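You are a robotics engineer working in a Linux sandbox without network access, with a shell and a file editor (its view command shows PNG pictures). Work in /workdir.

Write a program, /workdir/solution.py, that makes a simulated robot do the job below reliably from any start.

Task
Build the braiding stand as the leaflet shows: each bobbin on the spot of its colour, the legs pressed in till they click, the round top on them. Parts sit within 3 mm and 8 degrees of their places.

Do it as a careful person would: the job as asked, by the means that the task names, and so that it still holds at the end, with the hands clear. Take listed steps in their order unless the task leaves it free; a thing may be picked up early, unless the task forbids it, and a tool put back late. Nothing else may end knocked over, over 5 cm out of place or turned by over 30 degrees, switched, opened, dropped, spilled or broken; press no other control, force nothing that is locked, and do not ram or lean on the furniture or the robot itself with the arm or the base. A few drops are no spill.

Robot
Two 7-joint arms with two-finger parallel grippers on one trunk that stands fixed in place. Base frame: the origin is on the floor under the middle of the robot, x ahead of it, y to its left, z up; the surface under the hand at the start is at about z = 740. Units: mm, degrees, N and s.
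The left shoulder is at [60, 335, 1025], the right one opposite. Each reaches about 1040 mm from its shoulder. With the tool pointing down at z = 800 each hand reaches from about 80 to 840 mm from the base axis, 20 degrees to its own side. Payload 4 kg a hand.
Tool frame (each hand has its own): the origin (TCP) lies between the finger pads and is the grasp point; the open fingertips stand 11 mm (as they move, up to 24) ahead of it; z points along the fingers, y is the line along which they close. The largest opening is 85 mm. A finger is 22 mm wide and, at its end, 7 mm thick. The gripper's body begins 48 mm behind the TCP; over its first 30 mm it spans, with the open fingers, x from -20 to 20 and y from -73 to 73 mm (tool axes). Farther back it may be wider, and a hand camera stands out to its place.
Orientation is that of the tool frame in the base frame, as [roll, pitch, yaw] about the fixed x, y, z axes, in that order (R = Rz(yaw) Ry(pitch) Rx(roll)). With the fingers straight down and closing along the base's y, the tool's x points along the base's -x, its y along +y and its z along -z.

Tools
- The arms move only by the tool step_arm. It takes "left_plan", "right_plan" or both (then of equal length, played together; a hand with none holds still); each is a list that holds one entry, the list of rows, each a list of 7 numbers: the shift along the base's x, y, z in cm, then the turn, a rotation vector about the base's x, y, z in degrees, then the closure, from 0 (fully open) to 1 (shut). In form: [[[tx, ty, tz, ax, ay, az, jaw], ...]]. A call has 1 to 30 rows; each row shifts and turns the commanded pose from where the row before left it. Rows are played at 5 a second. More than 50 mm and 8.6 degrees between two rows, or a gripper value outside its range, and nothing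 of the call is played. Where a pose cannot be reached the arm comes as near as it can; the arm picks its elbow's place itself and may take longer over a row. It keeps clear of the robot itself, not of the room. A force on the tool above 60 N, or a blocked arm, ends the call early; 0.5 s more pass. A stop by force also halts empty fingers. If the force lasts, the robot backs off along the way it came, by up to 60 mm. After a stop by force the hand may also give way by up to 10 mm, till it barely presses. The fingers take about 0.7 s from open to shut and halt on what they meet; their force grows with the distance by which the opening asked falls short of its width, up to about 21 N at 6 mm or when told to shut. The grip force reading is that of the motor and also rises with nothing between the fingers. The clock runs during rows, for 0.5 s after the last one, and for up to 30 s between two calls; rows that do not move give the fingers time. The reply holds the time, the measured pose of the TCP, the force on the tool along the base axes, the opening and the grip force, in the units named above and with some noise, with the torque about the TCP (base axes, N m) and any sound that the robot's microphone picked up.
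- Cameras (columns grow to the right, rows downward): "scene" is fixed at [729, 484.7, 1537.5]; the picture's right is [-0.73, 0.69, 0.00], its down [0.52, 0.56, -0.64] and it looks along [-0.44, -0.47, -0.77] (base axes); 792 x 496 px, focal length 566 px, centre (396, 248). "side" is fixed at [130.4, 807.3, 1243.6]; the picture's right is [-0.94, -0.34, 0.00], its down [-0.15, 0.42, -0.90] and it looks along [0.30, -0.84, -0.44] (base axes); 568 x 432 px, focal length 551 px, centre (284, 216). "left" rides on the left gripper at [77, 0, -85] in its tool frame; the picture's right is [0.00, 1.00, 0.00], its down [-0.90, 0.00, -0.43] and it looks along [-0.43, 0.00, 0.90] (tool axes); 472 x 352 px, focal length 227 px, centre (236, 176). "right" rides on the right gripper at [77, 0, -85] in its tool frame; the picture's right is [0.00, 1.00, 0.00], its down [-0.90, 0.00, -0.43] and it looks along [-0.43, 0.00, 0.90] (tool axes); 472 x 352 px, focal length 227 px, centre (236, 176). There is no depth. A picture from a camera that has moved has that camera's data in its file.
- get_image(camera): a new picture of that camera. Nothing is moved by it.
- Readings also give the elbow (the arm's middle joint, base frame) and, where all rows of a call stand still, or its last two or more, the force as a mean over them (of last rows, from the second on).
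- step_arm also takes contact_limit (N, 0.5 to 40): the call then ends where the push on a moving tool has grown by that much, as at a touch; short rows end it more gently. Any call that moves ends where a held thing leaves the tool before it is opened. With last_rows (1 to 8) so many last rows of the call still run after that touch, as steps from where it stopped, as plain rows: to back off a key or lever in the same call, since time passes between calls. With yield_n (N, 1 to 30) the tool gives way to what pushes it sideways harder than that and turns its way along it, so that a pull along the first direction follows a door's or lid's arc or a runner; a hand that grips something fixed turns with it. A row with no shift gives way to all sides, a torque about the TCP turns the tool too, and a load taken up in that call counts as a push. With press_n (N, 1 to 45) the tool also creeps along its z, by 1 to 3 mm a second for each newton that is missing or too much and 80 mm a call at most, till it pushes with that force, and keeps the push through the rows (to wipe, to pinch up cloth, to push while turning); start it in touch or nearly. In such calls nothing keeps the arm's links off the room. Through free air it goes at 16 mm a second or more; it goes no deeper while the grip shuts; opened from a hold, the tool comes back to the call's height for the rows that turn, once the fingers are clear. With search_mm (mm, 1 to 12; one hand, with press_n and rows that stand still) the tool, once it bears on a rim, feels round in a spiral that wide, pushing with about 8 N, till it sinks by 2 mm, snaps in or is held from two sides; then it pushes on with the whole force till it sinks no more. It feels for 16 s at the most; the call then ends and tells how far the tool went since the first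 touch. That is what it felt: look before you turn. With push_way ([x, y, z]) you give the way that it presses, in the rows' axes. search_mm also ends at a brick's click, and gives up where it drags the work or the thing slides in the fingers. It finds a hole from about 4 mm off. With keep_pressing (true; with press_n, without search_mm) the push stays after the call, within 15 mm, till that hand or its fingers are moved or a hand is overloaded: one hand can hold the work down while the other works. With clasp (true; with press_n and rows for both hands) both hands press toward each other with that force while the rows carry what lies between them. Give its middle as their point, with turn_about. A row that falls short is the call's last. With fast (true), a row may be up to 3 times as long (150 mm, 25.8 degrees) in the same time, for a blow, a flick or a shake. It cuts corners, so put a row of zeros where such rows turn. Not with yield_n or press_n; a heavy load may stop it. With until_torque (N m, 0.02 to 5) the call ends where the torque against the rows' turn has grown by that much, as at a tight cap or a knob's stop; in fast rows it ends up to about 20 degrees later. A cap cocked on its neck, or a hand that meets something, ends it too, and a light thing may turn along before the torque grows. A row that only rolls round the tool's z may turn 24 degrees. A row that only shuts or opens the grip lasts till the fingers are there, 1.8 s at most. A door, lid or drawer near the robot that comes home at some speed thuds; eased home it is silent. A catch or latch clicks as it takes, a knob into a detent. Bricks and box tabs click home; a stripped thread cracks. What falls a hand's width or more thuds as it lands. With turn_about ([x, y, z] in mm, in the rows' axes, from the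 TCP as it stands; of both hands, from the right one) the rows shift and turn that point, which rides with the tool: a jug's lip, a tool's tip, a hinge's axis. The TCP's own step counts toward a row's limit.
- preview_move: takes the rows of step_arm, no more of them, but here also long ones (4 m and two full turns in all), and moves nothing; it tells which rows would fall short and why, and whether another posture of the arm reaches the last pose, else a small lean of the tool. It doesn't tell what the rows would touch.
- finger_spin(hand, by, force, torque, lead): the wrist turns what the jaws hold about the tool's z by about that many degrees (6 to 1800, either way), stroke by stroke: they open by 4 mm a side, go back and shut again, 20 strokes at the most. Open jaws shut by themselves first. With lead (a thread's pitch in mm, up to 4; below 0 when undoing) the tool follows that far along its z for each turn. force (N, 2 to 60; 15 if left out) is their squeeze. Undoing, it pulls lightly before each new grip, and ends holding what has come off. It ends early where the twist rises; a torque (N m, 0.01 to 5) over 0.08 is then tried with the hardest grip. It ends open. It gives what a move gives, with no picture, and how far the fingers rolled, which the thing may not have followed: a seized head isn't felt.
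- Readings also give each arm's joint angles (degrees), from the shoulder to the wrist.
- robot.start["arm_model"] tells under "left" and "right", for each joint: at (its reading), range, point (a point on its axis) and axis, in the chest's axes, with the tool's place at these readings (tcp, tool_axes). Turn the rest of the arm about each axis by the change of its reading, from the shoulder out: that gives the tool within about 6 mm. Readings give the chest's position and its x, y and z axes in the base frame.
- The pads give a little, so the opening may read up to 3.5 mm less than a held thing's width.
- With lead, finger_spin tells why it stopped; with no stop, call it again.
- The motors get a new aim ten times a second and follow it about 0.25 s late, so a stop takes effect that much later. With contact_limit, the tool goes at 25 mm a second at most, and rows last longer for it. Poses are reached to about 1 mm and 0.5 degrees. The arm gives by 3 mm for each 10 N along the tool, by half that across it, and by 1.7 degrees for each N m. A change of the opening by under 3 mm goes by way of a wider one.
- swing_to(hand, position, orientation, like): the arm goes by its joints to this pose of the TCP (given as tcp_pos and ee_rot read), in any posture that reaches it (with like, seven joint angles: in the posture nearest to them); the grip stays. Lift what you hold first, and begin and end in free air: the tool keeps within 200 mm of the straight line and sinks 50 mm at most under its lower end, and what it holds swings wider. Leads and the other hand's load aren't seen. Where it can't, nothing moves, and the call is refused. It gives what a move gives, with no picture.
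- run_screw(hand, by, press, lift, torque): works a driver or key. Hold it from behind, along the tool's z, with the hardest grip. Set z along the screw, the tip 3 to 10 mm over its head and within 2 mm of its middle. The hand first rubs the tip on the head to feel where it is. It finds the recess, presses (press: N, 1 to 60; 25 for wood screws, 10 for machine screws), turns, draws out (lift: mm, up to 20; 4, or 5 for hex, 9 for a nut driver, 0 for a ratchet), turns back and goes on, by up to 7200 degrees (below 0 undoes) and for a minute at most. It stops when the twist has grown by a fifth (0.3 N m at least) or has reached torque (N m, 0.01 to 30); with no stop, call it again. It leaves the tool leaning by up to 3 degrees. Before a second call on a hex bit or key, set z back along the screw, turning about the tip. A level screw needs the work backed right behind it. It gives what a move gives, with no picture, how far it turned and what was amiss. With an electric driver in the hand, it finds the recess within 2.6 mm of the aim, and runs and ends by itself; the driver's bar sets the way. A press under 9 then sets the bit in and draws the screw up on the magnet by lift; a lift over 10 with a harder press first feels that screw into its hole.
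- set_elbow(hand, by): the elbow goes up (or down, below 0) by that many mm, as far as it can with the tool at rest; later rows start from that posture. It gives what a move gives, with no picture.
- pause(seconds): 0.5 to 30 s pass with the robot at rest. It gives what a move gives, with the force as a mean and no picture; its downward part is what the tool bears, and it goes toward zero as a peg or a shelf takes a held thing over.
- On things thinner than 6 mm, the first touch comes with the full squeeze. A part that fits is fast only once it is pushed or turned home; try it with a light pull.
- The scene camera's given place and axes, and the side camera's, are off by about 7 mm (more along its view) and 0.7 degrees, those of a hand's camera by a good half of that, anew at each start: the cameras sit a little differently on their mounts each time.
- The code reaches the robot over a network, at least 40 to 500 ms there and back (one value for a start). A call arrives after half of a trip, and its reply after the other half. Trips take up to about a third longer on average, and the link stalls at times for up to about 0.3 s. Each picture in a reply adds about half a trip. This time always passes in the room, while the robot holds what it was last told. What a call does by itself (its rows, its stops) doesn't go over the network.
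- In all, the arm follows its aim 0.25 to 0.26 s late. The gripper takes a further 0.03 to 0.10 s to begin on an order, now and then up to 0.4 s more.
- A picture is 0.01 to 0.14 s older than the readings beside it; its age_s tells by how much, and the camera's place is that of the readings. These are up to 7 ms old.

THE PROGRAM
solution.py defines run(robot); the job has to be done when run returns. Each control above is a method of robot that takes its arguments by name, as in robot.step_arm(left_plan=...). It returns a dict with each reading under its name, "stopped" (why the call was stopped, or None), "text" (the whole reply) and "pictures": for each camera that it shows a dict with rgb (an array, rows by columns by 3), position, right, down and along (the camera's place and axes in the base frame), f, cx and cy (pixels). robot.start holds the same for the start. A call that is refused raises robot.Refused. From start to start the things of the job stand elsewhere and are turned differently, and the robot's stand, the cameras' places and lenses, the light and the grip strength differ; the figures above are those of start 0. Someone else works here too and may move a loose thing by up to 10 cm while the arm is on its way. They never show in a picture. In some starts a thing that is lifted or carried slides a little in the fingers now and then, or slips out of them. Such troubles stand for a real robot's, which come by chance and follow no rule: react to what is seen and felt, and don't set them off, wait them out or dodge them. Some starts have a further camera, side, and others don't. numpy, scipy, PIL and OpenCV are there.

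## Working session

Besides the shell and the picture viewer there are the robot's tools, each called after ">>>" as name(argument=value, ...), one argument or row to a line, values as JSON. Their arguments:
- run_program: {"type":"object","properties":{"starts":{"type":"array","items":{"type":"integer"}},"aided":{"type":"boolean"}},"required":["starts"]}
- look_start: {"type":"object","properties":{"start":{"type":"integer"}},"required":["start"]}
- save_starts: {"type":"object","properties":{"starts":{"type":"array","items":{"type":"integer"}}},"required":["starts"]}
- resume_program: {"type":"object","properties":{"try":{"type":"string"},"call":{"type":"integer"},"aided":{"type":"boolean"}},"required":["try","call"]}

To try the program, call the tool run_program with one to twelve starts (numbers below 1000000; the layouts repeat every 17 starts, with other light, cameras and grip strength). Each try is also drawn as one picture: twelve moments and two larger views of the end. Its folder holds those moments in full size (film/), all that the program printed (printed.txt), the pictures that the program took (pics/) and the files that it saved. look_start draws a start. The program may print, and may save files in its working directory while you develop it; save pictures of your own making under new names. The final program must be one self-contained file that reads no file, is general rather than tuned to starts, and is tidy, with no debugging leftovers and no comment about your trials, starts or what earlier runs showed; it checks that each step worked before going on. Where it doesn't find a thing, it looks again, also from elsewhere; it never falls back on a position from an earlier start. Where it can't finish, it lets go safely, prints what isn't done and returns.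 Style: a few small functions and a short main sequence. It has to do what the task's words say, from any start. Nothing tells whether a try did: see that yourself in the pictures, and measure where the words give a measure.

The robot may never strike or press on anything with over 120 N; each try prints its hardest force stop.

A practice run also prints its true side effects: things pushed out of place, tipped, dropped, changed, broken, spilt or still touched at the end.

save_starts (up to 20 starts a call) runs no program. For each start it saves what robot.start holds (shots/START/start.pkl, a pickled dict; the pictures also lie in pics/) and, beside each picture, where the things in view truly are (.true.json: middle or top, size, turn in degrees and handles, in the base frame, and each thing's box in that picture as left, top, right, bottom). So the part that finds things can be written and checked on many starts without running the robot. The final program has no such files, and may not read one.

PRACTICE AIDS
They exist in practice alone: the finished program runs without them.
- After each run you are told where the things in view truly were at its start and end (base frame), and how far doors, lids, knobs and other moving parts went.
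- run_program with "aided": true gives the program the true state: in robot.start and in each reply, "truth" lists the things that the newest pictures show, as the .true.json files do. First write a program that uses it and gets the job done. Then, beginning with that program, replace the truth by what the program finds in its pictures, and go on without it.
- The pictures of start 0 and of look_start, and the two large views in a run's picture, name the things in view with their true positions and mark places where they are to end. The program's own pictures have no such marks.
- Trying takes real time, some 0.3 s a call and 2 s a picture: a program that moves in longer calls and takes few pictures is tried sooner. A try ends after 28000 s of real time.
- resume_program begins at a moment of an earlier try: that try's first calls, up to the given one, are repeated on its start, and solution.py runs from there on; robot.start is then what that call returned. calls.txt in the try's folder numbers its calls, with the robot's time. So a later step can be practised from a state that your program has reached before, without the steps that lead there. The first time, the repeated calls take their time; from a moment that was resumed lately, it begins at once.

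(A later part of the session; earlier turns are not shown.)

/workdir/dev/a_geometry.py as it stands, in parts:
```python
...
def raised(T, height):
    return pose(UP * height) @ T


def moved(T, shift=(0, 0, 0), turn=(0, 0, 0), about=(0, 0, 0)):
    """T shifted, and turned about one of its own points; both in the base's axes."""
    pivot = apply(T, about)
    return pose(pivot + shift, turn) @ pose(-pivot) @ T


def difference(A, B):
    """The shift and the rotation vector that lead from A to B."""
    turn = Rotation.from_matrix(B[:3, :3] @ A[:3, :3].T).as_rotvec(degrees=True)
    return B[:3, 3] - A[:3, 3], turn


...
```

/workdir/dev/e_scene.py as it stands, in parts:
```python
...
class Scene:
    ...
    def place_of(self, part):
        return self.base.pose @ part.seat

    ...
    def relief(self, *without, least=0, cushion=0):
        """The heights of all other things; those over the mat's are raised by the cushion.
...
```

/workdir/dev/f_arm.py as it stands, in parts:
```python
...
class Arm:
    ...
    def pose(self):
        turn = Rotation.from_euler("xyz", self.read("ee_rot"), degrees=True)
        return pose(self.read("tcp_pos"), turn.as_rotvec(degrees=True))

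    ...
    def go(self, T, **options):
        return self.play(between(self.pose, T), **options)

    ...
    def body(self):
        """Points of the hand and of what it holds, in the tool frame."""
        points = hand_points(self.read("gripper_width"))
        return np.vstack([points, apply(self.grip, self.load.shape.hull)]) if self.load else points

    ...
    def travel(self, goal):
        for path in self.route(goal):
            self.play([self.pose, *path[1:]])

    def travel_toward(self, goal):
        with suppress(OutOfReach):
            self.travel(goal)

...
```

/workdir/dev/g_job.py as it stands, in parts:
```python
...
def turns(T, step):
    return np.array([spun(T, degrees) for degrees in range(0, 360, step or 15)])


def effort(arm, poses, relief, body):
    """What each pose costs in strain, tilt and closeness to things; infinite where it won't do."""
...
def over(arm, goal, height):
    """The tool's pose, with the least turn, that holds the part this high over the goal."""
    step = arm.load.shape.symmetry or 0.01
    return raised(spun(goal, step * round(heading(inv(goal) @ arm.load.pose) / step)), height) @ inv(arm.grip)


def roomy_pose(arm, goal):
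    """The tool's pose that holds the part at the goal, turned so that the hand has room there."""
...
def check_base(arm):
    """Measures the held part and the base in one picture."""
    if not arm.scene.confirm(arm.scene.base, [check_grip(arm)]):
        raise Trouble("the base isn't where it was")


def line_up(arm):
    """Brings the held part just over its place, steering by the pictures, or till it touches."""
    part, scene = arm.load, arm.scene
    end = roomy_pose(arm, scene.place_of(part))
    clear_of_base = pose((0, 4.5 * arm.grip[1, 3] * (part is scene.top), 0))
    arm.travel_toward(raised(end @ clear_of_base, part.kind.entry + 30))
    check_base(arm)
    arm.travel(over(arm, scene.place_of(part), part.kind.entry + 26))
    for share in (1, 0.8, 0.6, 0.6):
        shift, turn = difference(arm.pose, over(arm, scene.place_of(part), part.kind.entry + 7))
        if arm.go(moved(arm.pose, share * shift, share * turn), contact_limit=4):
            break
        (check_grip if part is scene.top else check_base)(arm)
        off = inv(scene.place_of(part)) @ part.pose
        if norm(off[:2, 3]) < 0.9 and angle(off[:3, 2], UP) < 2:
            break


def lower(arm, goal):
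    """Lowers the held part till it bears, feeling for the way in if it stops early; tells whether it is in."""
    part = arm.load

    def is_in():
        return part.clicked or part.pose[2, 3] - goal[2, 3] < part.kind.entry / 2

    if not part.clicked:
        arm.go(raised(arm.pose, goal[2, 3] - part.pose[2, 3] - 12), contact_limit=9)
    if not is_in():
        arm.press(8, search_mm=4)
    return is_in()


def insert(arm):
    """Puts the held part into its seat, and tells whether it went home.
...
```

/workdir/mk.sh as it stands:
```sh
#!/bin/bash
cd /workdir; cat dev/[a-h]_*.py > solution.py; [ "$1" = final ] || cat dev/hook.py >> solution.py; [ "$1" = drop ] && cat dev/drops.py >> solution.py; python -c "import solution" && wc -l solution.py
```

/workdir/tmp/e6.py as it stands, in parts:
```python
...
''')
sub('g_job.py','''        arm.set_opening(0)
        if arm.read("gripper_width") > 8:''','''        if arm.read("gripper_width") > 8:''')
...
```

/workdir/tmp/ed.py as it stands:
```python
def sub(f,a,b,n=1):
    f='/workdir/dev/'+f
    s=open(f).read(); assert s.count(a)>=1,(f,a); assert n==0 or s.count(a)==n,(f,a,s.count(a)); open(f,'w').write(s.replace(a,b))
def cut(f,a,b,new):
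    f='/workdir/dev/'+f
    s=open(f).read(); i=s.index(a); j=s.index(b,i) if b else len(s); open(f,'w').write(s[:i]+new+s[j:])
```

```bash
cd /workdir; python - <<'E'
import sys; sys.path.insert(0,'tmp')
from ed import *
cut('g_job.py','def line_up(arm):','def lower(arm, goal):','''def pass_base(arm):
    """The top hides the base from straight above; so it is held to one side for a look at the base."""
    poses = raised(turns(arm.scene.place_of(arm.load), 0), 40) @ inv(arm.grip) @ pose((0, 4.5 * arm.grip[1, 3], 0))
    costs = effort(arm, poses, arm.scene.relief(arm.load), arm.body())
    arm.travel_toward(poses[np.argmin(costs + norm(poses[:, :3, 3] - arm.pose[:3, 3], axis=1) / 200)])
    check_base(arm)


def line_up(arm):
    """Brings the held part just over its place, steering by the pictures, or till it touches."""
    part, scene = arm.load, arm.scene
    check = check_grip if part is scene.top else check_base
    if part is scene.top:
        pass_base(arm)
    arm.travel(raised(roomy_pose(arm, scene.place_of(part)), part.kind.entry + 30))
    check(arm)
    for share in (1, 0.8, 0.6, 0.6):
        shift, turn = difference(arm.pose, over(arm, scene.place_of(part), part.kind.entry + 7))
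        if arm.go(moved(arm.pose, share * shift, share * turn), contact_limit=4):
            break
        check(arm)
        shift, turn = difference(part.pose, over(arm, scene.place_of(part), 0) @ arm.grip)
        if norm(shift[:2]) < 0.9 and norm(turn[:2]) < 2 and abs(turn[2]) < 0.9:
            break


''')
E
./mk.sh; cat tmp/g5.py; grep -n "top" runs/017_start57/trace.txt | head -30
```

```text
1381 solution.py
exec(open('/workdir/dev/off.py').read())
import json
def call_on(*a): pass
def layout(k):
    st=pickle.load(open(f'/workdir/shots/{k}/start.pkl','rb'))
    class R:
        start=st; Refused=KeyError
        def preview_move(s,**k): return {'text':'ok'}
    tt={}
    for f in glob.glob(f'/workdir/shots/{k}/pics/*.true.json'):
        j=json.load(open(f))
        for t in (j if isinstance(j,list) else j.get('things',j.get('truth'))): tt[t['name'],tuple(np.round(np.array(t['centre'][:2])/20))]=t
    def get(w): return [t for (n,_),t in tt.items() if w in n]
    S=Scene();arms=[Arm(R(),n,S) for n in('right','left')]
    b=np.array(get('stand base')[0]['centre'],float)
    S.move(S.base,pose((*b[:2],752)));S.move(S.board,pose((b[0]-20,b[1],740)))
    l=(get('leaflet') or [dict(centre=(b[0]+290,b[1]),turn=-90)])[0];h=np.radians(l.get('turn',l.get('yaw',-90))+90)
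    S.move(S.leaflet,pose((l['centre'][0]-94*np.cos(h),l['centre'][1]-94*np.sin(h),740),UP*np.degrees(h)))
    S.move(S.top,S.board.pose@pose((65,-245,24)))
    for leg,hole in zip(S.legs,RACK): S.move(leg,S.board.pose@pose(hole))
    for p in [S.weight,*S.bobbins]:
        c=get(p.name.split()[0])[0]['centre']; S.move(p,pose((*c[:2],752 if c[2]>768 else 740)))
    share_out_holes(S)
    return S,arms
def put(arm,T,w): arm.reading={**arm.reading,arm.name+'_tcp_pos':T[:3,3],arm.name+'_ee_rot':Rotation.from_matrix(T[:3,:3]).as_euler('xyz',degrees=True),arm.name+'_gripper_width':w,arm.name+'_joint angles':[0]*6+[arm.side*float(posture(arm.side,T)[2])]}
if __name__=='__main__':
  LIFT,HOVER=map(float,sys.argv[1:3]);tot=[];ims=[]
  for k in map(int,sys.argv[3:]):
    S,arms=layout(k);row=[]
    im=np.zeros((1000,700,3),np.uint8); im[:]=np.clip((S.relief().heights[0]-730)*3,0,255)[...,None]
    for p in S.parts:
        arm,g,T=choose_grasp(p,S.place_of(p),arms)
        put(arm,raised(T,LIFT),g.width); arm.load,arm.grasp,arm.grip=p,g,inv(T)@S.settled(p)
        end=roomy_pose(arm,S.place_of(p));t=time.time(); P=np.vstack(arm.route(raised(end,p.kind.entry+HOVER)));t=time.time()-t
        q=(P@arm.grip)[:,:3,3];s=np.r_[0,np.cumsum(norm(np.diff(q,axis=0),axis=1))];u=np.arange(0,s[-1],2.);Q=np.transpose([np.interp(u,s,c) for c in q.T]);h=Q[:,2]-752
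        row.append((s[-1],2*(h>36).sum(),(h**2).sum()*2/1e4,h.max(),t))
        if p is not S.top:
          for c,hh in zip(Relief.cells(Q).astype(int),h): cv2.circle(im,tuple(map(int,c)),1,(0,255,0) if hh<36 else (0,200,255) if hh<62 else (0,0,255),-1)
        put(arm,raised(end,65),g.width); arm.load=None; p.done=True; p.pose=S.place_of(p)
    tot.append(row);c=Relief.cells(S.board.pose[:3,3]).astype(int);ims.append(im[c[1]-225:c[1]+225,c[0]-100:c[0]+130])
  tot=np.array(tot);print('small len,high,h2,hmax,t',tot[:,:5].mean((0,1)),'legs',tot[:,5:9].mean((0,1)))
  cv2.imwrite('/workdir/tmp/a.png',np.hstack(ims[:6]))
7:[54 93s p16] find round top 0.78 at [ 555.7 -189.   771.7] tilt 0.8/0 err [ 0.7  1.  -1.3] (4s)
29:[106 219s p29]    > stopped in row 1 (left hand): touch {'contact_limit': 9} [[-0.6, 0.4, 1.0]]
43:[141 273s p38]    > stopped in row 2 (right hand): touch {'contact_limit': 9} [[-0.8, 0.9, 0.2]]
53:[170 316s p45]    > stopped in row 2 (right hand): touch {'contact_limit': 9} [[-0.2, -0.9, 0.1]]
59:[195 357s p50]    > stopped in row 1 (left hand): the held thing left the tool {} [[0.6, 0.1, -0.1]]
65:[227 410s p57]    > heard: thud | stopped in row 10 (left hand): the held thing left the tool {} [[-0.3, 0.1, -2.2]]
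77:[268 481s p67]    > stopped in row 2 (left hand): touch {'contact_limit': 9} [[0.6, 0.1, 1.0]]
92:[322 577s p80]    > stopped in row 2 (left hand): touch {'contact_limit': 9} [[0.5, 0.7, 1.2]]
101:[352 622s p86]    > heard: snap | stopped in row 1 (left hand): touch {'contact_limit': 9} [[0.3, 0.6, 0.7]]
109:[378 658s p90]    > heard: snap | stopped in row 2 (left hand): touch {'contact_limit': 9} [[-0.9, 0.7, 0.4]]
117:[404 694s p94]    > heard: snap | stopped in row 1 (left hand): touch {'contact_limit': 9} [[-0.2, -2.1, 0.0]]
125:[429 729s p98]    > heard: snap | stopped in row 1 (left hand): touch {'contact_limit': 9} [[0.0, -0.5, 1.3]]
127:[435 739s p98] choose_grasp ===== round top right w55/69 in part [ -0.  -47.5  12. ] [  0.   0. -10.] at [ 555.7 -141.5  774.7] z [ -0.   0. -10.] posture [535.5  44.6  21.3] 
128:[442 750s p100] confirm round top True 0.82 (0.77/0.77) at [ 555.4 -188.2  770.5] tilt 0.8/0 err [ 0.4  1.8 -2.5] 
135:[457 774s p103]    > stopped in row 1 (right hand): touch {'contact_limit': 9} [[-0.6, -0.9, -3.2]]
137:[463 780s p105] confirm round top True 0.78 (0.54/0.54 0.54/0.69) at [511.3  57.1 958.8] tilt 0.9/0 err [ 1.3  1.1 -2.2] 
144:[479 812s p109] confirm round top True 0.73 (0.77/0.80) at [511.2  55.4 960.3] tilt 0.1/0 err [ 1.2 -0.6 -0.7] 
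```

>>> run_program(
  starts=[86,87,90,91,94,97,99,101],
  aided=true,
)

```text
start 86: the program ran to its end; ended at 552 s after 400 calls; force stops 0; side effects: none; picture: runs/020_start86/film.png
truly, at the start (base frame, mm): round braiding top middle [555.0, -290.0, 773.0], turned -90.0 degrees; red silk bobbin middle [378.0, -454.0, 758.0], turned -177.0 degrees; blue silk bobbin middle [664.0, 221.0, 759.0], turned 169.0 degrees; yellow silk bobbin middle [371.0, 167.0, 771.0], turned -79.0 degrees; green silk bobbin middle [424.0, -291.0, 771.0], turned -127.0 degrees; brass counterweight middle [508.0, 95.0, 776.0], turned 18.0 degrees; stand leg middle [510.0, 215.0, 860.0], turned -90.0 degrees; stand leg middle [510.0, 155.0, 860.0], turned -90.0 degrees; stand leg middle [580.0, 215.0, 860.0], turned -90.0 degrees; stand leg middle [580.0, 155.0, 860.0], turned -90.0 degrees; braiding stand base middle [510.0, -45.0, 773.0], turned -90.0 degrees; braiding stand board middle [490.0, -45.0, 756.0], turned -90.0 degrees
truly, at the end (base frame, mm): round braiding top middle [510.0, -44.0, 961.0], turned 0.0 degrees; red silk bobbin middle [439.0, -44.0, 791.0], turned -131.0 degrees; blue silk bobbin middle [510.0, -114.0, 791.0], turned 125.0 degrees; yellow silk bobbin middle [580.0, -44.0, 791.0], turned -123.0 degrees; green silk bobbin middle [509.0, 25.0, 791.0], turned -111.0 degrees; brass counterweight middle [509.0, -44.0, 788.0], turned 3.0 degrees; stand leg middle [467.0, -2.0, 860.0], turned -120.0 degrees; stand leg middle [468.0, -86.0, 860.0], turned -132.0 degrees; stand leg middle [551.0, -2.0, 860.0], turned -120.0 degrees; stand leg middle [552.0, -86.0, 860.0], turned -120.0 degrees
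The braiding stand is built.

start 87: the program ran to its end; ended at 985 s after 1091 calls; force stops 0; side effects: none; picture: runs/020_start87/film.png
truly, at the start (base frame, mm): round braiding top middle [605.0, -290.0, 773.0], turned -90.0 degrees; red silk bobbin middle [390.0, -187.0, 771.0], turned 6.0 degrees; blue silk bobbin middle [408.0, 309.0, 771.0], turned 180.0 degrees; yellow silk bobbin middle [526.0, 298.0, 771.0], turned 64.0 degrees; green silk bobbin middle [452.0, -289.0, 771.0], turned 165.0 degrees; brass counterweight middle [351.0, -22.0, 754.0], turned -90.0 degrees; stand leg middle [560.0, 215.0, 860.0], turned -90.0 degrees; stand leg middle [560.0, 155.0, 860.0], turned -90.0 degrees; stand leg middle [630.0, 215.0, 860.0], turned -90.0 degrees; stand leg middle [630.0, 155.0, 860.0], turned -90.0 degrees; braiding stand base middle [560.0, -45.0, 773.0], turned -90.0 degrees; braiding stand board middle [540.0, -45.0, 756.0], turned -90.0 degrees
truly, at the end (base frame, mm): round braiding top middle [605.0, -290.0, 773.0], turned -90.0 degrees; red silk bobbin middle [390.0, -187.0, 771.0], turned 6.0 degrees; blue silk bobbin middle [408.0, 309.0, 771.0], turned 180.0 degrees; yellow silk bobbin middle [526.0, 298.0, 771.0], turned 64.0 degrees; green silk bobbin middle [452.0, -289.0, 771.0], turned 165.0 degrees; brass counterweight middle [351.0, -22.0, 754.0], turned -90.0 degrees; stand leg middle [560.0, 215.0, 860.0], turned -90.0 degrees; stand leg middle [560.0, 155.0, 860.0], turned -90.0 degrees; stand leg middle [630.0, 215.0, 860.0], turned -90.0 degrees; stand leg middle [630.0, 155.0, 860.0], turned -90.0 degrees; braiding stand board middle [540.0, -45.0, 756.0], turned -90.0 degrees; braiding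 stand base middle [560.0, -45.0, 773.0], turned -90.0 degrees
th) > last + 1 and self.play([self.pose, *path[last + 1:]], **options)
                                    ~~~~~~~~~^^^^^^^^^^^^^^^^^^^^^^^^^^^^^^^^^^^^^^^^^^
  File "solution.py", line 782, in play
    return len(path) > last + 1 and self.play([self.pose, *path[last + 1:]], **options)
                                    ~~~~~~~~~^^^^^^^^^^^^^^^^^^^^^^^^^^^^^^^^^^^^^^^^^^
  File "solution.py", line 782, in play
    return len(path) > last + 1 and self.play([self.pose, *path[last + 1:]], **options)
                                    ~~~~~~~~~^^^^^^^^^^^^^^^^^^^^^^^^^^^^^^^^^^^^^^^^^^
  [Previous line repeated 975 more times]
  File "solution.py", line 772, in play
    self.reading = self.call("step_arm", **self.plan(played), **options)
                   ~~~~~~~~~^^^^^^^^^^^^^^^^^^^^^^^^^^^^^^^^^^^^^^^^^^^^
  File "solution.py", line 755, in call
    reply = getattr(self.robot, control)(**arguments)
  File "solution.py", line 1321, in call
    try: out = getattr(s._r, name)(**kw)
               ~~~~~~~~~~~~~~~~~~~^^^^^^
    ~~~~~~~~~^^^^^^^^^^^^^^^^^^^^^^^^^^^^^^^^^^^^^^^^^^^^^^^^^^^^^^^^^^^^^^^^^^^^^^^^^^^^^^^^^^^^
    for chunk in iterable:
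                 ^^^^^^^^
    yield from _iterencode_dict(o, _current_indent_level)
    yield from chunks
    yield from chunks
    yield from chunks
    yield from chunks
    yield buf + _floatstr(value)
                ~~~~~~~~~^^^^^^^
RecursionError: maximum recursion depth exceeded

start 90: the program ran to its end; ended at 700 s after 452 calls; force stops 0; side effects: none; picture: runs/020_start90/film.png
truly, at the start (base frame, mm): round braiding top middle [505.0, -290.0, 773.0], turned -90.0 degrees; red silk bobbin middle [313.0, -426.0, 759.0], turned 75.0 degrees; blue silk bobbin middle [617.0, 254.0, 763.0], turned 123.0 degrees; yellow silk bobbin middle [341.0, 179.0, 771.0], turned -105.0 degrees; green silk bobbin middle [380.0, -267.0, 771.0], turned -152.0 degrees; brass counterweight middle [313.0, -66.0, 776.0], turned -36.0 degrees; stand leg middle [460.0, 215.0, 860.0], turned -90.0 degrees; stand leg middle [460.0, 155.0, 860.0], turned -90.0 degrees; stand leg middle [530.0, 215.0, 860.0], turned -90.0 degrees; stand leg middle [530.0, 155.0, 860.0], turned -90.0 degrees; braiding stand base middle [460.0, -45.0, 773.0], turned -90.0 degrees; braiding stand board middle [440.0, -45.0, 756.0], turned -90.0 degrees; braiding stand leaflet middle [773.0, -29.0, 873.0], turned -79.0 degrees
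truly, at the end (base frame, mm): round braiding top middle [460.0, -44.0, 961.0], turned -90.0 degrees; red silk bobbin middle [389.0, -45.0, 791.0], turned 180.0 degrees; blue silk bobbin middle [460.0, -115.0, 791.0], turned 78.0 degrees; yellow silk bobbin middle [531.0, -44.0, 791.0], turned -136.0 degrees; green silk bobbin middle [460.0, 25.0, 791.0], turned -122.0 degrees; brass counterweight middle [460.0, -46.0, 788.0], turned -5.0 degrees; stand leg middle [418.0, -3.0, 860.0], turned -105.0 degrees; stand leg middle [418.0, -87.0, 860.0], turned -105.0 degrees; stand leg middle [502.0, -3.0, 860.0], turned -105.0 degrees; stand leg middle [502.0, -87.0, 860.0], turned -105.0 degrees
Trying again: the blue bobbin needs another grasp.
Trying again: there is no room for the hand that sets the blue bobbin down.
Trying again: the blue bobbin needs another grasp.
The braiding stand is built.

start 91: the program ran to its end; ended at 720 s after 446 calls; force stops 0; side effects: none; picture: runs/020_start91/film.png
truly, at the start (base frame, mm): round braiding top middle [555.0, -190.0, 773.0], turned -90.0 degrees; red silk bobbin middle [443.0, -238.0, 771.0], turned -19.0 degrees; blue silk bobbin middle [493.0, 402.0, 771.0], turned 22.0 degrees; yellow silk bobbin middle [427.0, 312.0, 771.0], turned -13.0 degrees; green silk bobbin middle [435.0, -323.0, 759.0], turned -9.0 degrees; brass counterweight middle [387.0, -171.0, 776.0], turned -38.0 degrees; stand leg middle [510.0, 315.0, 860.0], turned -90.0 degrees; stand leg middle [510.0, 255.0, 860.0], turned -90.0 degrees; stand leg middle [580.0, 315.0, 860.0], turned -90.0 degrees; stand leg middle [580.0, 255.0, 860.0], turned -90.0 degrees; braiding stand base middle [510.0, 55.0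, 773.0], turned -90.0 degrees; braiding stand board middle [490.0, 55.0, 756.0], turned -90.0 degrees
truly, at the end (base frame, mm): round braiding top middle [511.0, 55.0, 961.0], turned -180.0 degrees; red silk bobbin middle [441.0, 54.0, 791.0], turned 43.0 degrees; blue silk bobbin middle [510.0, -15.0, 791.0], turned -39.0 degrees; yellow silk bobbin middle [580.0, 55.0, 791.0], turned -44.0 degrees; green silk bobbin middle [510.0, 124.0, 791.0], turned 57.0 degrees; brass counterweight middle [510.0, 54.0, 788.0], turned 29.0 degrees; stand leg middle [468.0, 96.0, 860.0], turned -120.0 degrees; stand leg middle [468.0, 12.0, 860.0], turned -120.0 degrees; stand leg middle [552.0, 97.0, 860.0], turned -120.0 degrees; stand leg middle [552.0, 13.0, 860.0], turned -120.0 degrees
Trying again: the counterweight slipped out of the fingers.
Trying again: the green bobbin slipped out of the fingers.
The braiding stand is built.

start 94: the program ran to its end; ended at 675 s after 380 calls; force stops 0; side effects: none; picture: runs/020_start94/film.png
truly, at the start (base frame, mm): round braiding top middle [455.0, -240.0, 773.0], turned -90.0 degrees; red silk bobbin middle [331.0, -193.0, 771.0], turned 36.0 degrees; blue silk bobbin middle [359.0, 253.0, 771.0], turned 17.0 degrees; yellow silk bobbin middle [279.0, 412.0, 758.0], turned -3.0 degrees; green silk bobbin middle [241.0, -197.0, 771.0], turned 16.0 degrees; brass counterweight middle [488.0, -124.0, 776.0], turned -29.0 degrees; stand leg middle [410.0, 265.0, 860.0], turned -90.0 degrees; stand leg middle [410.0, 205.0, 860.0], turned -90.0 degrees; stand leg middle [480.0, 265.0, 860.0], turned -90.0 degrees; stand leg middle [480.0, 205.0, 860.0], turned -90.0 degrees; braiding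 stand base middle [410.0, 5.0, 773.0], turned -90.0 degrees; braiding stand board middle [390.0, 5.0, 756.0], turned -90.0 degrees; braiding stand leaflet middle [706.0, -3.0, 873.0], turned -88.0 degrees
truly, at the end (base frame, mm): round braiding top middle [410.0, 5.0, 961.0], turned -90.0 degrees; red silk bobbin middle [340.0, 5.0, 791.0], turned 50.0 degrees; blue silk bobbin middle [409.0, -65.0, 791.0], turned -63.0 degrees; yellow silk bobbin middle [480.0, 6.0, 791.0], turned 116.0 degrees; green silk bobbin middle [411.0, 75.0, 791.0], turned 61.0 degrees; brass counterweight middle [410.0, 5.0, 788.0], turned -14.0 degrees; stand leg middle [368.0, 47.0, 860.0], turned -121.0 degrees; stand leg middle [368.0, -37.0, 860.0], turned -103.0 degrees; stand leg middle [452.0, 47.0, 860.0], turned -120.0 degrees; stand leg middle [452.0, -37.0, 860.0], turned -105.0 degrees
The braiding stand is built.

start 97: the program ran to its end; ended at 609 s after 387 calls; force stops 0; side effects: none; picture: runs/020_start97/film.png
truly, at the start (base frame, mm): round braiding top middle [655.0, -240.0, 773.0], turned -90.0 degrees; red silk bobbin middle [440.0, -129.0, 771.0], turned 88.0 degrees; blue silk bobbin middle [462.0, 220.0, 771.0], turned -159.0 degrees; yellow silk bobbin middle [469.0, 134.0, 771.0], turned 90.0 degrees; green silk bobbin middle [459.0, -299.0, 771.0], turned 173.0 degrees; brass counterweight middle [545.0, -231.0, 776.0], turned 98.0 degrees; stand leg middle [610.0, 265.0, 860.0], turned -90.0 degrees; stand leg middle [610.0, 205.0, 860.0], turned -90.0 degrees; stand leg middle [680.0, 265.0, 860.0], turned -90.0 degrees; stand leg middle [680.0, 205.0, 860.0], turned -90.0 degrees; braiding stand base middle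 [610.0, 5.0, 773.0], turned -90.0 degrees; braiding stand board middle [590.0, 5.0, 756.0], turned -90.0 degrees
truly, at the end (base frame, mm): round braiding top middle [610.0, 5.0, 961.0], turned -90.0 degrees; red silk bobbin middle [541.0, 4.0, 791.0], turned 118.0 degrees; blue silk bobbin middle [610.0, -65.0, 791.0], turned -176.0 degrees; yellow silk bobbin middle [680.0, 5.0, 791.0], turned 1.0 degrees; green silk bobbin middle [610.0, 75.0, 791.0], turned -68.0 degrees; brass counterweight middle [610.0, 4.0, 788.0], turned 143.0 degrees; stand leg middle [568.0, 47.0, 860.0], turned -120.0 degrees; stand leg middle [568.0, -37.0, 860.0], turned -105.0 degrees; stand leg middle [652.0, 47.0, 860.0], turned -107.0 degrees; stand leg middle [652.0, -37.0, 860.0], turned -60.0 degrees
The braiding stand is built.

start 99: the program ran to its end; ended at 714 s after 379 calls; force stops 0; side effects: none; picture: runs/020_start99/film.png
truly, at the start (base frame, mm): round braiding top middle [505.0, -190.0, 773.0], turned -90.0 degrees; red silk bobbin middle [326.0, -328.0, 759.0], turned 110.0 degrees; blue silk bobbin middle [580.0, 387.0, 771.0], turned -92.0 degrees; yellow silk bobbin middle [319.0, -37.0, 771.0], turned 134.0 degrees; green silk bobbin middle [429.0, -342.0, 758.0], turned -177.0 degrees; brass counterweight middle [288.0, -217.0, 776.0], turned 28.0 degrees; stand leg middle [460.0, 315.0, 860.0], turned -90.0 degrees; stand leg middle [460.0, 255.0, 860.0], turned -90.0 degrees; stand leg middle [530.0, 315.0, 860.0], turned -90.0 degrees; stand leg middle [530.0, 255.0, 860.0], turned -90.0 degrees; braiding stand base middle [460.0, 55.0, 773.0], turned -90.0 degrees; braiding stand board middle [440.0, 55.0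, 756.0], turned -90.0 degrees; braiding stand leaflet middle [760.0, 1.0, 873.0], turned -79.0 degrees
truly, at the end (base frame, mm): round braiding top middle [460.0, 54.0, 961.0], turned -90.0 degrees; red silk bobbin middle [390.0, 54.0, 791.0], turned 64.0 degrees; blue silk bobbin middle [459.0, -15.0, 791.0], turned -137.0 degrees; yellow silk bobbin middle [530.0, 55.0, 791.0], turned -166.0 degrees; green silk bobbin middle [460.0, 125.0, 791.0], turned -27.0 degrees; brass counterweight middle [460.0, 54.0, 788.0], turned 88.0 degrees; stand leg middle [418.0, 97.0, 860.0], turned -120.0 degrees; stand leg middle [418.0, 13.0, 860.0], turned -121.0 degrees; stand leg middle [502.0, 97.0, 860.0], turned -105.0 degrees; stand leg middle [502.0, 13.0, 860.0], turned -120.0 degrees
The braiding stand is built.

start 101: the program ran to its end; ended at 580 s after 378 calls; force stops 0; side effects: none; picture: runs/020_start101/film.png
truly, at the start (base frame, mm): round braiding top middle [455.0, -290.0, 773.0], turned -90.0 degrees; red silk bobbin middle [253.0, -316.0, 771.0], turned 16.0 degrees; blue silk bobbin middle [296.0, 279.0, 771.0], turned 113.0 degrees; yellow silk bobbin middle [464.0, 305.0, 771.0], turned -117.0 degrees; green silk bobbin middle [280.0, -437.0, 758.0], turned -4.0 degrees; brass counterweight middle [265.0, 89.0, 776.0], turned 40.0 degrees; stand leg middle [410.0, 215.0, 860.0], turned -90.0 degrees; stand leg middle [410.0, 155.0, 860.0], turned -90.0 degrees; stand leg middle [480.0, 215.0, 860.0], turned -90.0 degrees; stand leg middle [480.0, 155.0, 860.0], turned -90.0 degrees; braiding stand base middle [410.0, -45.0, 773.0], turned -90.0 degrees; braiding stand board middle [390.0, -45.0, 756.0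], turned -90.0 degrees; braiding stand leaflet middle [695.0, -102.0, 873.0], turned -83.0 degrees
truly, at the end (base frame, mm): round braiding top middle [410.0, -44.0, 961.0], turned -90.0 degrees; red silk bobbin middle [340.0, -45.0, 791.0], turned 45.0 degrees; blue silk bobbin middle [409.0, -114.0, 791.0], turned 68.0 degrees; yellow silk bobbin middle [480.0, -45.0, 791.0], turned -161.0 degrees; green silk bobbin middle [410.0, 25.0, 791.0], turned -121.0 degrees; brass counterweight middle [410.0, -45.0, 788.0], turned -5.0 degrees; stand leg middle [368.0, -3.0, 860.0], turned -119.0 degrees; stand leg middle [368.0, -87.0, 860.0], turned -120.0 degrees; stand leg middle [452.0, -3.0, 860.0], turned -120.0 degrees; stand leg middle [452.0, -87.0, 860.0], turned -120.0 degrees
The braiding stand is built.
```

```bash
cd /workdir; cat dev/calls.py; head -40 runs/020_start87/trace.txt | cut -c1-330; ls -la runs/020_start87
```

```text
import pickle,sys,numpy as np
np.set_printoptions(suppress=True,linewidth=200,precision=1)
L=pickle.load(open(f'/workdir/runs/{sys.argv[1]}/log.pkl','rb'))
for i in range(int(sys.argv[2]),min(len(L),int(sys.argv[3])+1)):
    n,kw,o=L[i]
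    if n=='step_arm':
        h=[k for k in kw if 'plan' in k][0][:-5]; r=np.array(kw[h+'_plan'][0])
        print(i,h[0],len(r),'d',r[:,:3].sum(0)*10,r[:,3:6].sum(0),'jaw',r[-1,6].round(2),{k:v for k,v in kw.items() if 'plan' not in k},'->',o[h+'_tcp_pos'],'F',o[h+'_wrist_force'],'w',o[h+'_gripper_width'],o[h+'_finger_force'],'t',o['time_s'],(o['stopped'] or '')[:70],[l for l in o['text'].split('\n') if 'heard' in l])
    elif n=='get_image': print(i,'image',[(t['name'][:9],t['centre'],t['tilt']) for t in o.get('truth',[]) if len(sys.argv)>4 and sys.argv[4] in t['name']])
    else: print(i,n,o['text'][:100])
[26 38s p8] calibrate [-1.   0.5 -0.4  0.1 -0.2 -0.1] [0.89, 0.85, 0.85, 0.81] at [560.7 -46.5 773.2] tilt 0.1/0 err [ 0.7 -1.5  0.2] 
[26 38s p8] tune right True 
[52 75s p16] calibrate [-1.   0.3 -2.8 -0.  -0.1  0.2] [0.86, 0.86, 0.89, 0.87] at [559.3 -45.2 773. ] tilt 0.1/0 err [-0.7 -0.2  0. ] 
[52 75s p16] tune left True 
[52 75s p16] find board 0.62 at [537.  -45.8 755.2] tilt 0.1/0 err [-3.  -0.8 -0.8] 
[52 75s p16] find leaflet 0.72 at [ 772.2 -163.3  875.7] tilt 0.0/0 err [-87.8 -21.3   2.7] 
[52 75s p16] find round top 0.83 at [ 605.4 -291.5  773.8] tilt 0.4/0 err [ 0.4 -1.5  0.8] 
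[52 75s p16] find leg 1 0.65 at [560.2 155.4 859.5] tilt 0.5/0 err [ 0.2  0.4 -0.5] (4s)
[52 75s p16] find leg 2 0.64 at [559.8 215.7 860.7] tilt 0.9/0 err [-0.2  0.7  0.7] (6s)
[52 75s p16] find leg 3 0.61 at [629.  154.2 860.9] tilt 0.3/0 err [-1.  -0.8  0.9] (4s)
[52 75s p16] find leg 4 0.66 at [629.3 215.  860. ] tilt 0.2/0 err [-0.7  0.  -0. ] (5s)
[52 75s p16] find red bobbin 0.64 at [ 390.4 -188.3  773. ] tilt 2.1/0 err [ 0.4 -1.3  2. ] (7s)
[52 75s p16] find green bobbin 0.69 at [ 452.2 -290.4  772.9] tilt 2.2/0 err [ 0.2 -1.4  1.9] (5s)
[52 75s p16] find yellow bobbin 0.68 at [525.  297.6 771.4] tilt 1.6/0 err [-1.  -0.4  0.4] (6s)
[52 75s p16] find blue bobbin 0.57 at [407.  308.3 770.8] tilt 1.5/0 err [-1.  -0.7 -0.2] (20s)
[52 75s p16] find counterweight 0.45 at [351.5 -22.4 754.3] tilt 89.2/90 err [ 0.5 -0.4  0.3] (14s)
[66 130s p20] find counterweight 0.46 at [352.3 -22.8 754.8] tilt 90.9/90 err [ 1.3 -0.8  0.8] (15s)
[80 170s p24] calibrate [-1.3 -1.9 -2.8 -0.4 -0.1  0.5] [0.83, 0.86, 0.86, 0.85, 0.92, 0.87, 0.93, 0.89] at [559.4 -45.1 773.4] tilt 0.1/0 err [-0.6 -0.1  0.4] 
[80 170s p24] tune left True 
[94 196s p28] calibrate [-1.7  0.9  0.5  0.2 -0.1 -0. ] [0.87, 0.83, 0.83, 0.8, 0.87, 0.89, 0.93, 0.89] at [560.7 -46.2 773.4] tilt 0.1/0 err [ 0.7 -1.2  0.4] 
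[94 196s p28] tune right True 
[98 202s p28]    > left hand would fall short: row 21, 22, 23, 24, 25, 26, 27, 28, 29, 30 (row 21: the arm would meet the robot's body; short by 5.0 mm and 4.0 degrees; another posture of t {} [None]
[99 202s p28]    > left hand would fall short: row 21, 22, 23, 24, 25, 26, 27, 28, 29, 30 (row 21: the arm would meet the robot's body; short by 14.0 mm and 14.0 degrees; another posture of {} [None]
[100 202s p28]    > left hand would fall short: row 21, 22, 23, 24, 25, 26, 27, 28, 29, 30 (row 21: the arm would meet the robot's body; short by 25.0 mm and 22.0 degrees; another posture of {} [None]
[101 202s p28]    > right hand would fall short: row 25, 29, 30 (row 25: the arm would meet the robot's body; short by 6.0 mm and 3.0 degrees; another posture of the arm reaches the last pos {} [None]
[102 202s p28]    > right hand would fall short: row 27, 28, 29, 30 (row 27: the arm would meet the robot's body; short by 16.0 mm and 8.0 degrees; another posture of the arm reaches the las {} [None]
[103 202s p28]    > left hand would fall short: row 26, 27, 28, 29, 30 (row 26: the arm would meet the robot's body; short by 32.0 mm and 14.0 degrees; another posture of the arm reaches the {} [None]
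[104 202s p28]    > left hand would fall short: row 21, 22, 23, 24, 25, 26, 27, 28, 29, 30 (row 21: joint 6, 7 at its end (1 is at the shoulder); short by 21.0 mm and 13.0 degrees; another p {} [None]
[104 202s p28] choose_grasp ===== counterweight NONE (5s)
[105 202s p28]    > right hand would fall short: row 25, 29, 30 (row 25: the arm would meet the robot's body; short by 6.0 mm and 3.0 degrees; another posture of the arm reaches the last pos {} [None]
[107 202s p28] choose_grasp ===== counterweight left w28/42 in part [11.3  0.  35.3] [-7.1  0.  -7.1] at [341.  -22.8 764.5] z [ 7.1  0.  -7.1] posture [366.2  44.2  10.6] 
[115 238s p29]    > left hand out of reach, approached as far as the arm can: row 18 (row 18: joint 3, 7 at its end (1 is at the shoulder); short by 2.0 mm and 6.0 degrees) {} [[0.0, 0.0, 0.1]]
[116 239s p29]    > left hand out of reach, approached as far as the arm can: row 1 (row 1: joint 3, 7 at its end (1 is at the shoulder); short by 3.0 mm and 5.0 degrees) {} [[0.3, 0.5, -0.2]]
[117 239s p29]    > left hand out of reach, approached as far as the arm can: row 1 (row 1: joint 3, 7 at its end (1 is at the shoulder); short by 3.0 mm and 5.0 degrees) {} [[0.6, 0.5, 1.4]]
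[118 240s p29]    > left hand out of reach, approached as far as the arm can: row 1 (row 1: joint 3, 7 at its end (1 is at the shoulder); short by 4.0 mm and 4.0 degrees) {} [[-0.1, 0.3, -0.1]]
[119 241s p29]    > left hand out of reach, approached as far as the arm can: row 1 (row 1: joint 3, 7 at its end (1 is at the shoulder); short by 4.0 mm and 4.0 degrees) {} [[-0.6, 0.3, 0.4]]
[120 242s p29]    > left hand out of reach, approached as far as the arm can: row 1 (row 1: joint 3, 7 at its end (1 is at the shoulder); short by 4.0 mm and 4.0 degrees) {} [[-0.6, -0.4, 0.2]]
[121 242s p29]    > left hand out of reach, approached as far as the arm can: row 1 (row 1: joint 3, 7 at its end (1 is at the shoulder); short by 4.0 mm and 3.0 degrees) {} [[0.8, -0.8, -1.1]]
[122 243s p29]    > left hand out of reach, approached as far as the arm can: row 1 (row 1: joint 3, 7 at its end (1 is at the shoulder); short by 9.0 mm and 7.0 degrees) {} [[0.1, -0.5, -0.4]]
[123 244s p29]    > left hand out of reach, approached as far as the arm can: row 1 (row 1: joint 3, 7 at its end (1 is at the shoulder); short by 6.0 mm and 6.0 degrees) {} [[0.3, 0.0, -0.5]]
total 23056
drwxr-xr-x  4 agent agent     4096 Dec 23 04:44 .
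drwxr-xr-x 87 agent agent     4096 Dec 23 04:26 ..
-rw-r--r--  1 agent agent    22911 Jan  1  1970 calls.txt
-rw-r--r--  1 agent agent        5 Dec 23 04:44 cases.pkl
drwxr-xr-x  2 agent agent     4096 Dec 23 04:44 film
-rw-r--r--  1 agent agent  1395274 Jan  1  1970 film.png
-rw-r--r--  1 agent agent 21899315 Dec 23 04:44 log.pkl
drwxr-xr-x  2 agent agent     4096 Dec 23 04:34 pics
-rw-r--r--  1 agent agent     3368 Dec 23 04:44 printed.txt
-rw-r--r--  1 agent agent    65159 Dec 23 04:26 solution.py
-rw-r--r--  1 agent agent   193329 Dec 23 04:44 trace.txt
```

```bash
cd /workdir; grep -n "PRINT\|=====\|out of reach\|search\|REFUSED" runs/020_start90/trace.txt runs/020_start91/trace.txt | cut -c1-260; for s in 86 94 97 99 101; do echo $s; grep -c "out of reach" runs/020_start$s/trace.txt;  grep -c "search_mm" runs/020_start$s/trace.txt; done
```

```text
runs/020_start90/trace.txt:22:[94 211s p28] choose_grasp ===== counterweight left w28/42 in part [-0.  0. 34.] [  0.   0. -10.] at [312.7 -66.5 785.7] z [  0.   0. -10.] posture [479.7  38.7 107.2] 
runs/020_start90/trace.txt:32:[124 251s p35] choose_grasp ===== red bobbin right w36/50 in part [-2.6  0.  37.7] [ 2.6  0.  -9.7] at [ 315.3 -428.8  776.6] z [-0.7  2.5 -9.7] posture [328.8  29.8  23.9] (3s)
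runs/020_start90/trace.txt:46:[157 302s p44] choose_grasp ===== green bobbin left w36/50 in part [-0.  0. 26.] [  0.   0. -10.] at [ 381.2 -268.9  777.7] z [  0.   0. -10.] posture [686.8  70.9 103. ] (5s)
runs/020_start90/trace.txt:56:[186 346s p51] choose_grasp ===== yellow bobbin right w36/50 in part [-0.  0. 26.] [  0.   0. -10.] at [340.6 178.9 777.7] z [ -0.  -0. -10.] posture [588.8  52.6 -13.6] (5s)
runs/020_start90/trace.txt:66:[215 388s p58] choose_grasp ===== blue bobbin left w36/50 in part [-0.  0. 32.] [  0.   0. -10.] at [617.1 254.6 776.5] z [  0.   0. -10.] posture [566.2  49.1  81.8] 
runs/020_start90/trace.txt:68:[222 397s p60] PRINT Trying again: the blue bobbin needs another grasp.
runs/020_start90/trace.txt:69:[224 397s p60] choose_grasp ===== blue bobbin left w36/50 in part [-0.  0. 29.] [  0.   0. -10.] at [619.6 254.8 772.3] z [-3.4  0.1 -9.4] posture [671.   84.9  -4.8] 
runs/020_start90/trace.txt:82:[246 416s p63] PRINT Trying again: there is no room for the hand that sets the blue bobbin down.
runs/020_start90/trace.txt:86:[252 428s p63]    > left hand out of reach, approached as far as the arm can: row 3 (row 3: joint 6 at its end (1 is at the shoulder); short by 10.0 mm and 1.0 degrees) {} [[-0.1, -1.3, 0.1]]
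runs/020_start90/trace.txt:88:[265 445s p67] choose_grasp ===== blue bobbin left w36/50 in part [-0.  0. 26.] [  0.   0. -10.] at [617.4 254.4 768.3] z [-2.2  0.4 -9.7] posture [635.2  71.7 -13.2] 
runs/020_start90/trace.txt:90:[272 461s p69] PRINT Trying again: the blue bobbin needs another grasp.
runs/020_start90/trace.txt:91:[274 461s p69] choose_grasp ===== blue bobbin left w36/50 in part [-0.  0. 29.] [  0.   0. -10.] at [619.7 254.1 772.3] z [-3.4 -0.1 -9.4] posture [669.7  84.4 -22. ] 
runs/020_start90/trace.txt:101:[303 499s p76] choose_grasp ===== leg 2 left w18/32 in part [ -0.   0. 170.] [  0.   0. -10.] at [459.3 154.9 928. ] z [ -0.   0. -10.] posture [487.1  57.2  20.7] 
runs/020_start90/trace.txt:109:[328 531s p80] choose_grasp ===== leg 1 left w18/32 in part [ -0.   0. 170.] [  0.   0. -10.] at [529.3 155.  927.8] z [ -0.   0. -10.] posture [545.8  62.7  39. ] 
runs/020_start90/trace.txt:121:[356 564s p86] choose_grasp ===== leg 4 left w18/32 in part [ -0.   0. 170.] [  0.   0. -10.] at [459.1 214.7 928.2] z [ -0.   0. -10.] posture [468.2  55.6  28.2] 
runs/020_start90/trace.txt:129:[380 596s p90] choose_grasp ===== leg 3 left w18/32 in part [ -0.   0. 170.] [  0.   0. -10.] at [528.8 214.5 928.2] z [ -0.   0. -10.] posture [528.9  61.    0.6] 
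runs/020_start90/trace.txt:143:[411 637s p97] choose_grasp ===== round top right w55/69 in part [-0.  47.5 12. ] [  0.   0. -10.] at [ 553.5 -291.1  776.6] z [ -0.  -0. -10.] posture [499.3  40.1 -84.9] 
runs/020_start90/trace.txt:160:[452 700s p109] PRINT The braiding stand is built.
runs/020_start91/trace.txt:21:[84 179s p24] choose_grasp ===== counterweight left w28/42 in part [-0.  0. 34.] [  0.   0. -10.] at [ 387.5 -171.   787.5] z [  0.   0. -10.] posture [607.1  56.4 107.9] 
runs/020_start91/trace.txt:25:[100 204s p27] PRINT Trying again: the counterweight slipped out of the fingers.
runs/020_start91/trace.txt:27:[116 226s p31] choose_grasp ===== counterweight left w28/42 in part [-0.  0. 34.] [  0.   0. -10.] at [424.7 -91.8 787.5] z [  0.   0. -10.] posture [566.1  50.2 100.5] 
runs/020_start91/trace.txt:37:[145 272s p38] choose_grasp ===== red bobbin right w36/50 in part [-0.  0. 26.] [  0.   0. -10.] at [ 444.1 -237.5  779.5] z [ -0.  -0. -10.] posture [401.5  28.4 -15.8] (4s)
runs/020_start91/trace.txt:47:[172 307s p45] choose_grasp ===== green bobbin right w36/50 in part [-0.  0. 38.] [  0.   0. -10.] at [ 436.  -321.7  777.6] z [ -0.  -0. -10.] posture [381.4  25.6 -58. ] (3s)
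runs/020_start91/trace.txt:51:[188 334s p48] PRINT Trying again: the green bobbin slipped out of the fingers.
runs/020_start91/trace.txt:53:[206 368s p52] choose_grasp ===== green bobbin left w36/50 in part [-0.  0. 26.] [  0.   0. -10.] at [ 431.5 -248.2  779.5] z [  0.   0. -10.] posture [694.4  73.1  62.5] (5s)
runs/020_start91/trace.txt:63:[234 406s p59] choose_grasp ===== yellow bobbin left w36/50 in part [-0.  0. 26.] [  0.   0. -10.] at [427.6 312.4 779.5] z [ -0.  -0. -10.] posture [373.9  25.  -63.5] 
runs/020_start91/trace.txt:73:[264 450s p66] choose_grasp ===== blue bobbin left w36/50 in part [-0.  0. 26.] [  0.   0. -10.] at [493.4 401.9 779.5] z [ -0.  -0. -10.] posture [443.3  33.4 -66.2] 
runs/020_start91/trace.txt:83:[292 491s p73] choose_grasp ===== leg 2 left w18/32 in part [ -0.   0. 170.] [  0.   0. -10.] at [510.4 254.5 929.6] z [ -0.  -0. -10.] posture [505.4  59.  -55.1] 
runs/020_start91/trace.txt:93:[319 528s p78] choose_grasp ===== leg 1 left w18/32 in part [ -0.   0. 170.] [  0.   0. -10.] at [580.3 254.4 929.5] z [ -0.  -0. -10.] posture [568.5  65.4 -68.8] 
runs/020_start91/trace.txt:103:[345 564s p83] choose_grasp ===== leg 3 left w18/32 in part [ -0.   0. 170.] [  0.   0. -10.] at [510.1 314.3 929.5] z [ -0.  -0. -10.] posture [499.1  58.4 -47.6] 
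runs/020_start91/trace.txt:113:[370 597s p88] choose_grasp ===== leg 4 left w18/32 in part [ -0.   0. 170.] [  0.   0. -10.] at [580.3 314.6 929.1] z [ -0.  -0. -10.] posture [562.9  64.7 -47.2] 
runs/020_start91/trace.txt:125:[398 637s p94] choose_grasp ===== round top right w55/69 in part [-0.  47.5 12. ] [  0.   0. -10.] at [ 603.4 -189.8  776.9] z [ -0.  -0. -10.] posture [565.8  49.1 -75. ] 
runs/020_start91/trace.txt:143:[446 720s p107] PRINT The braiding stand is built.
86
0
0
94
0
0
97
0
0
99
0
0
101
0
0
```

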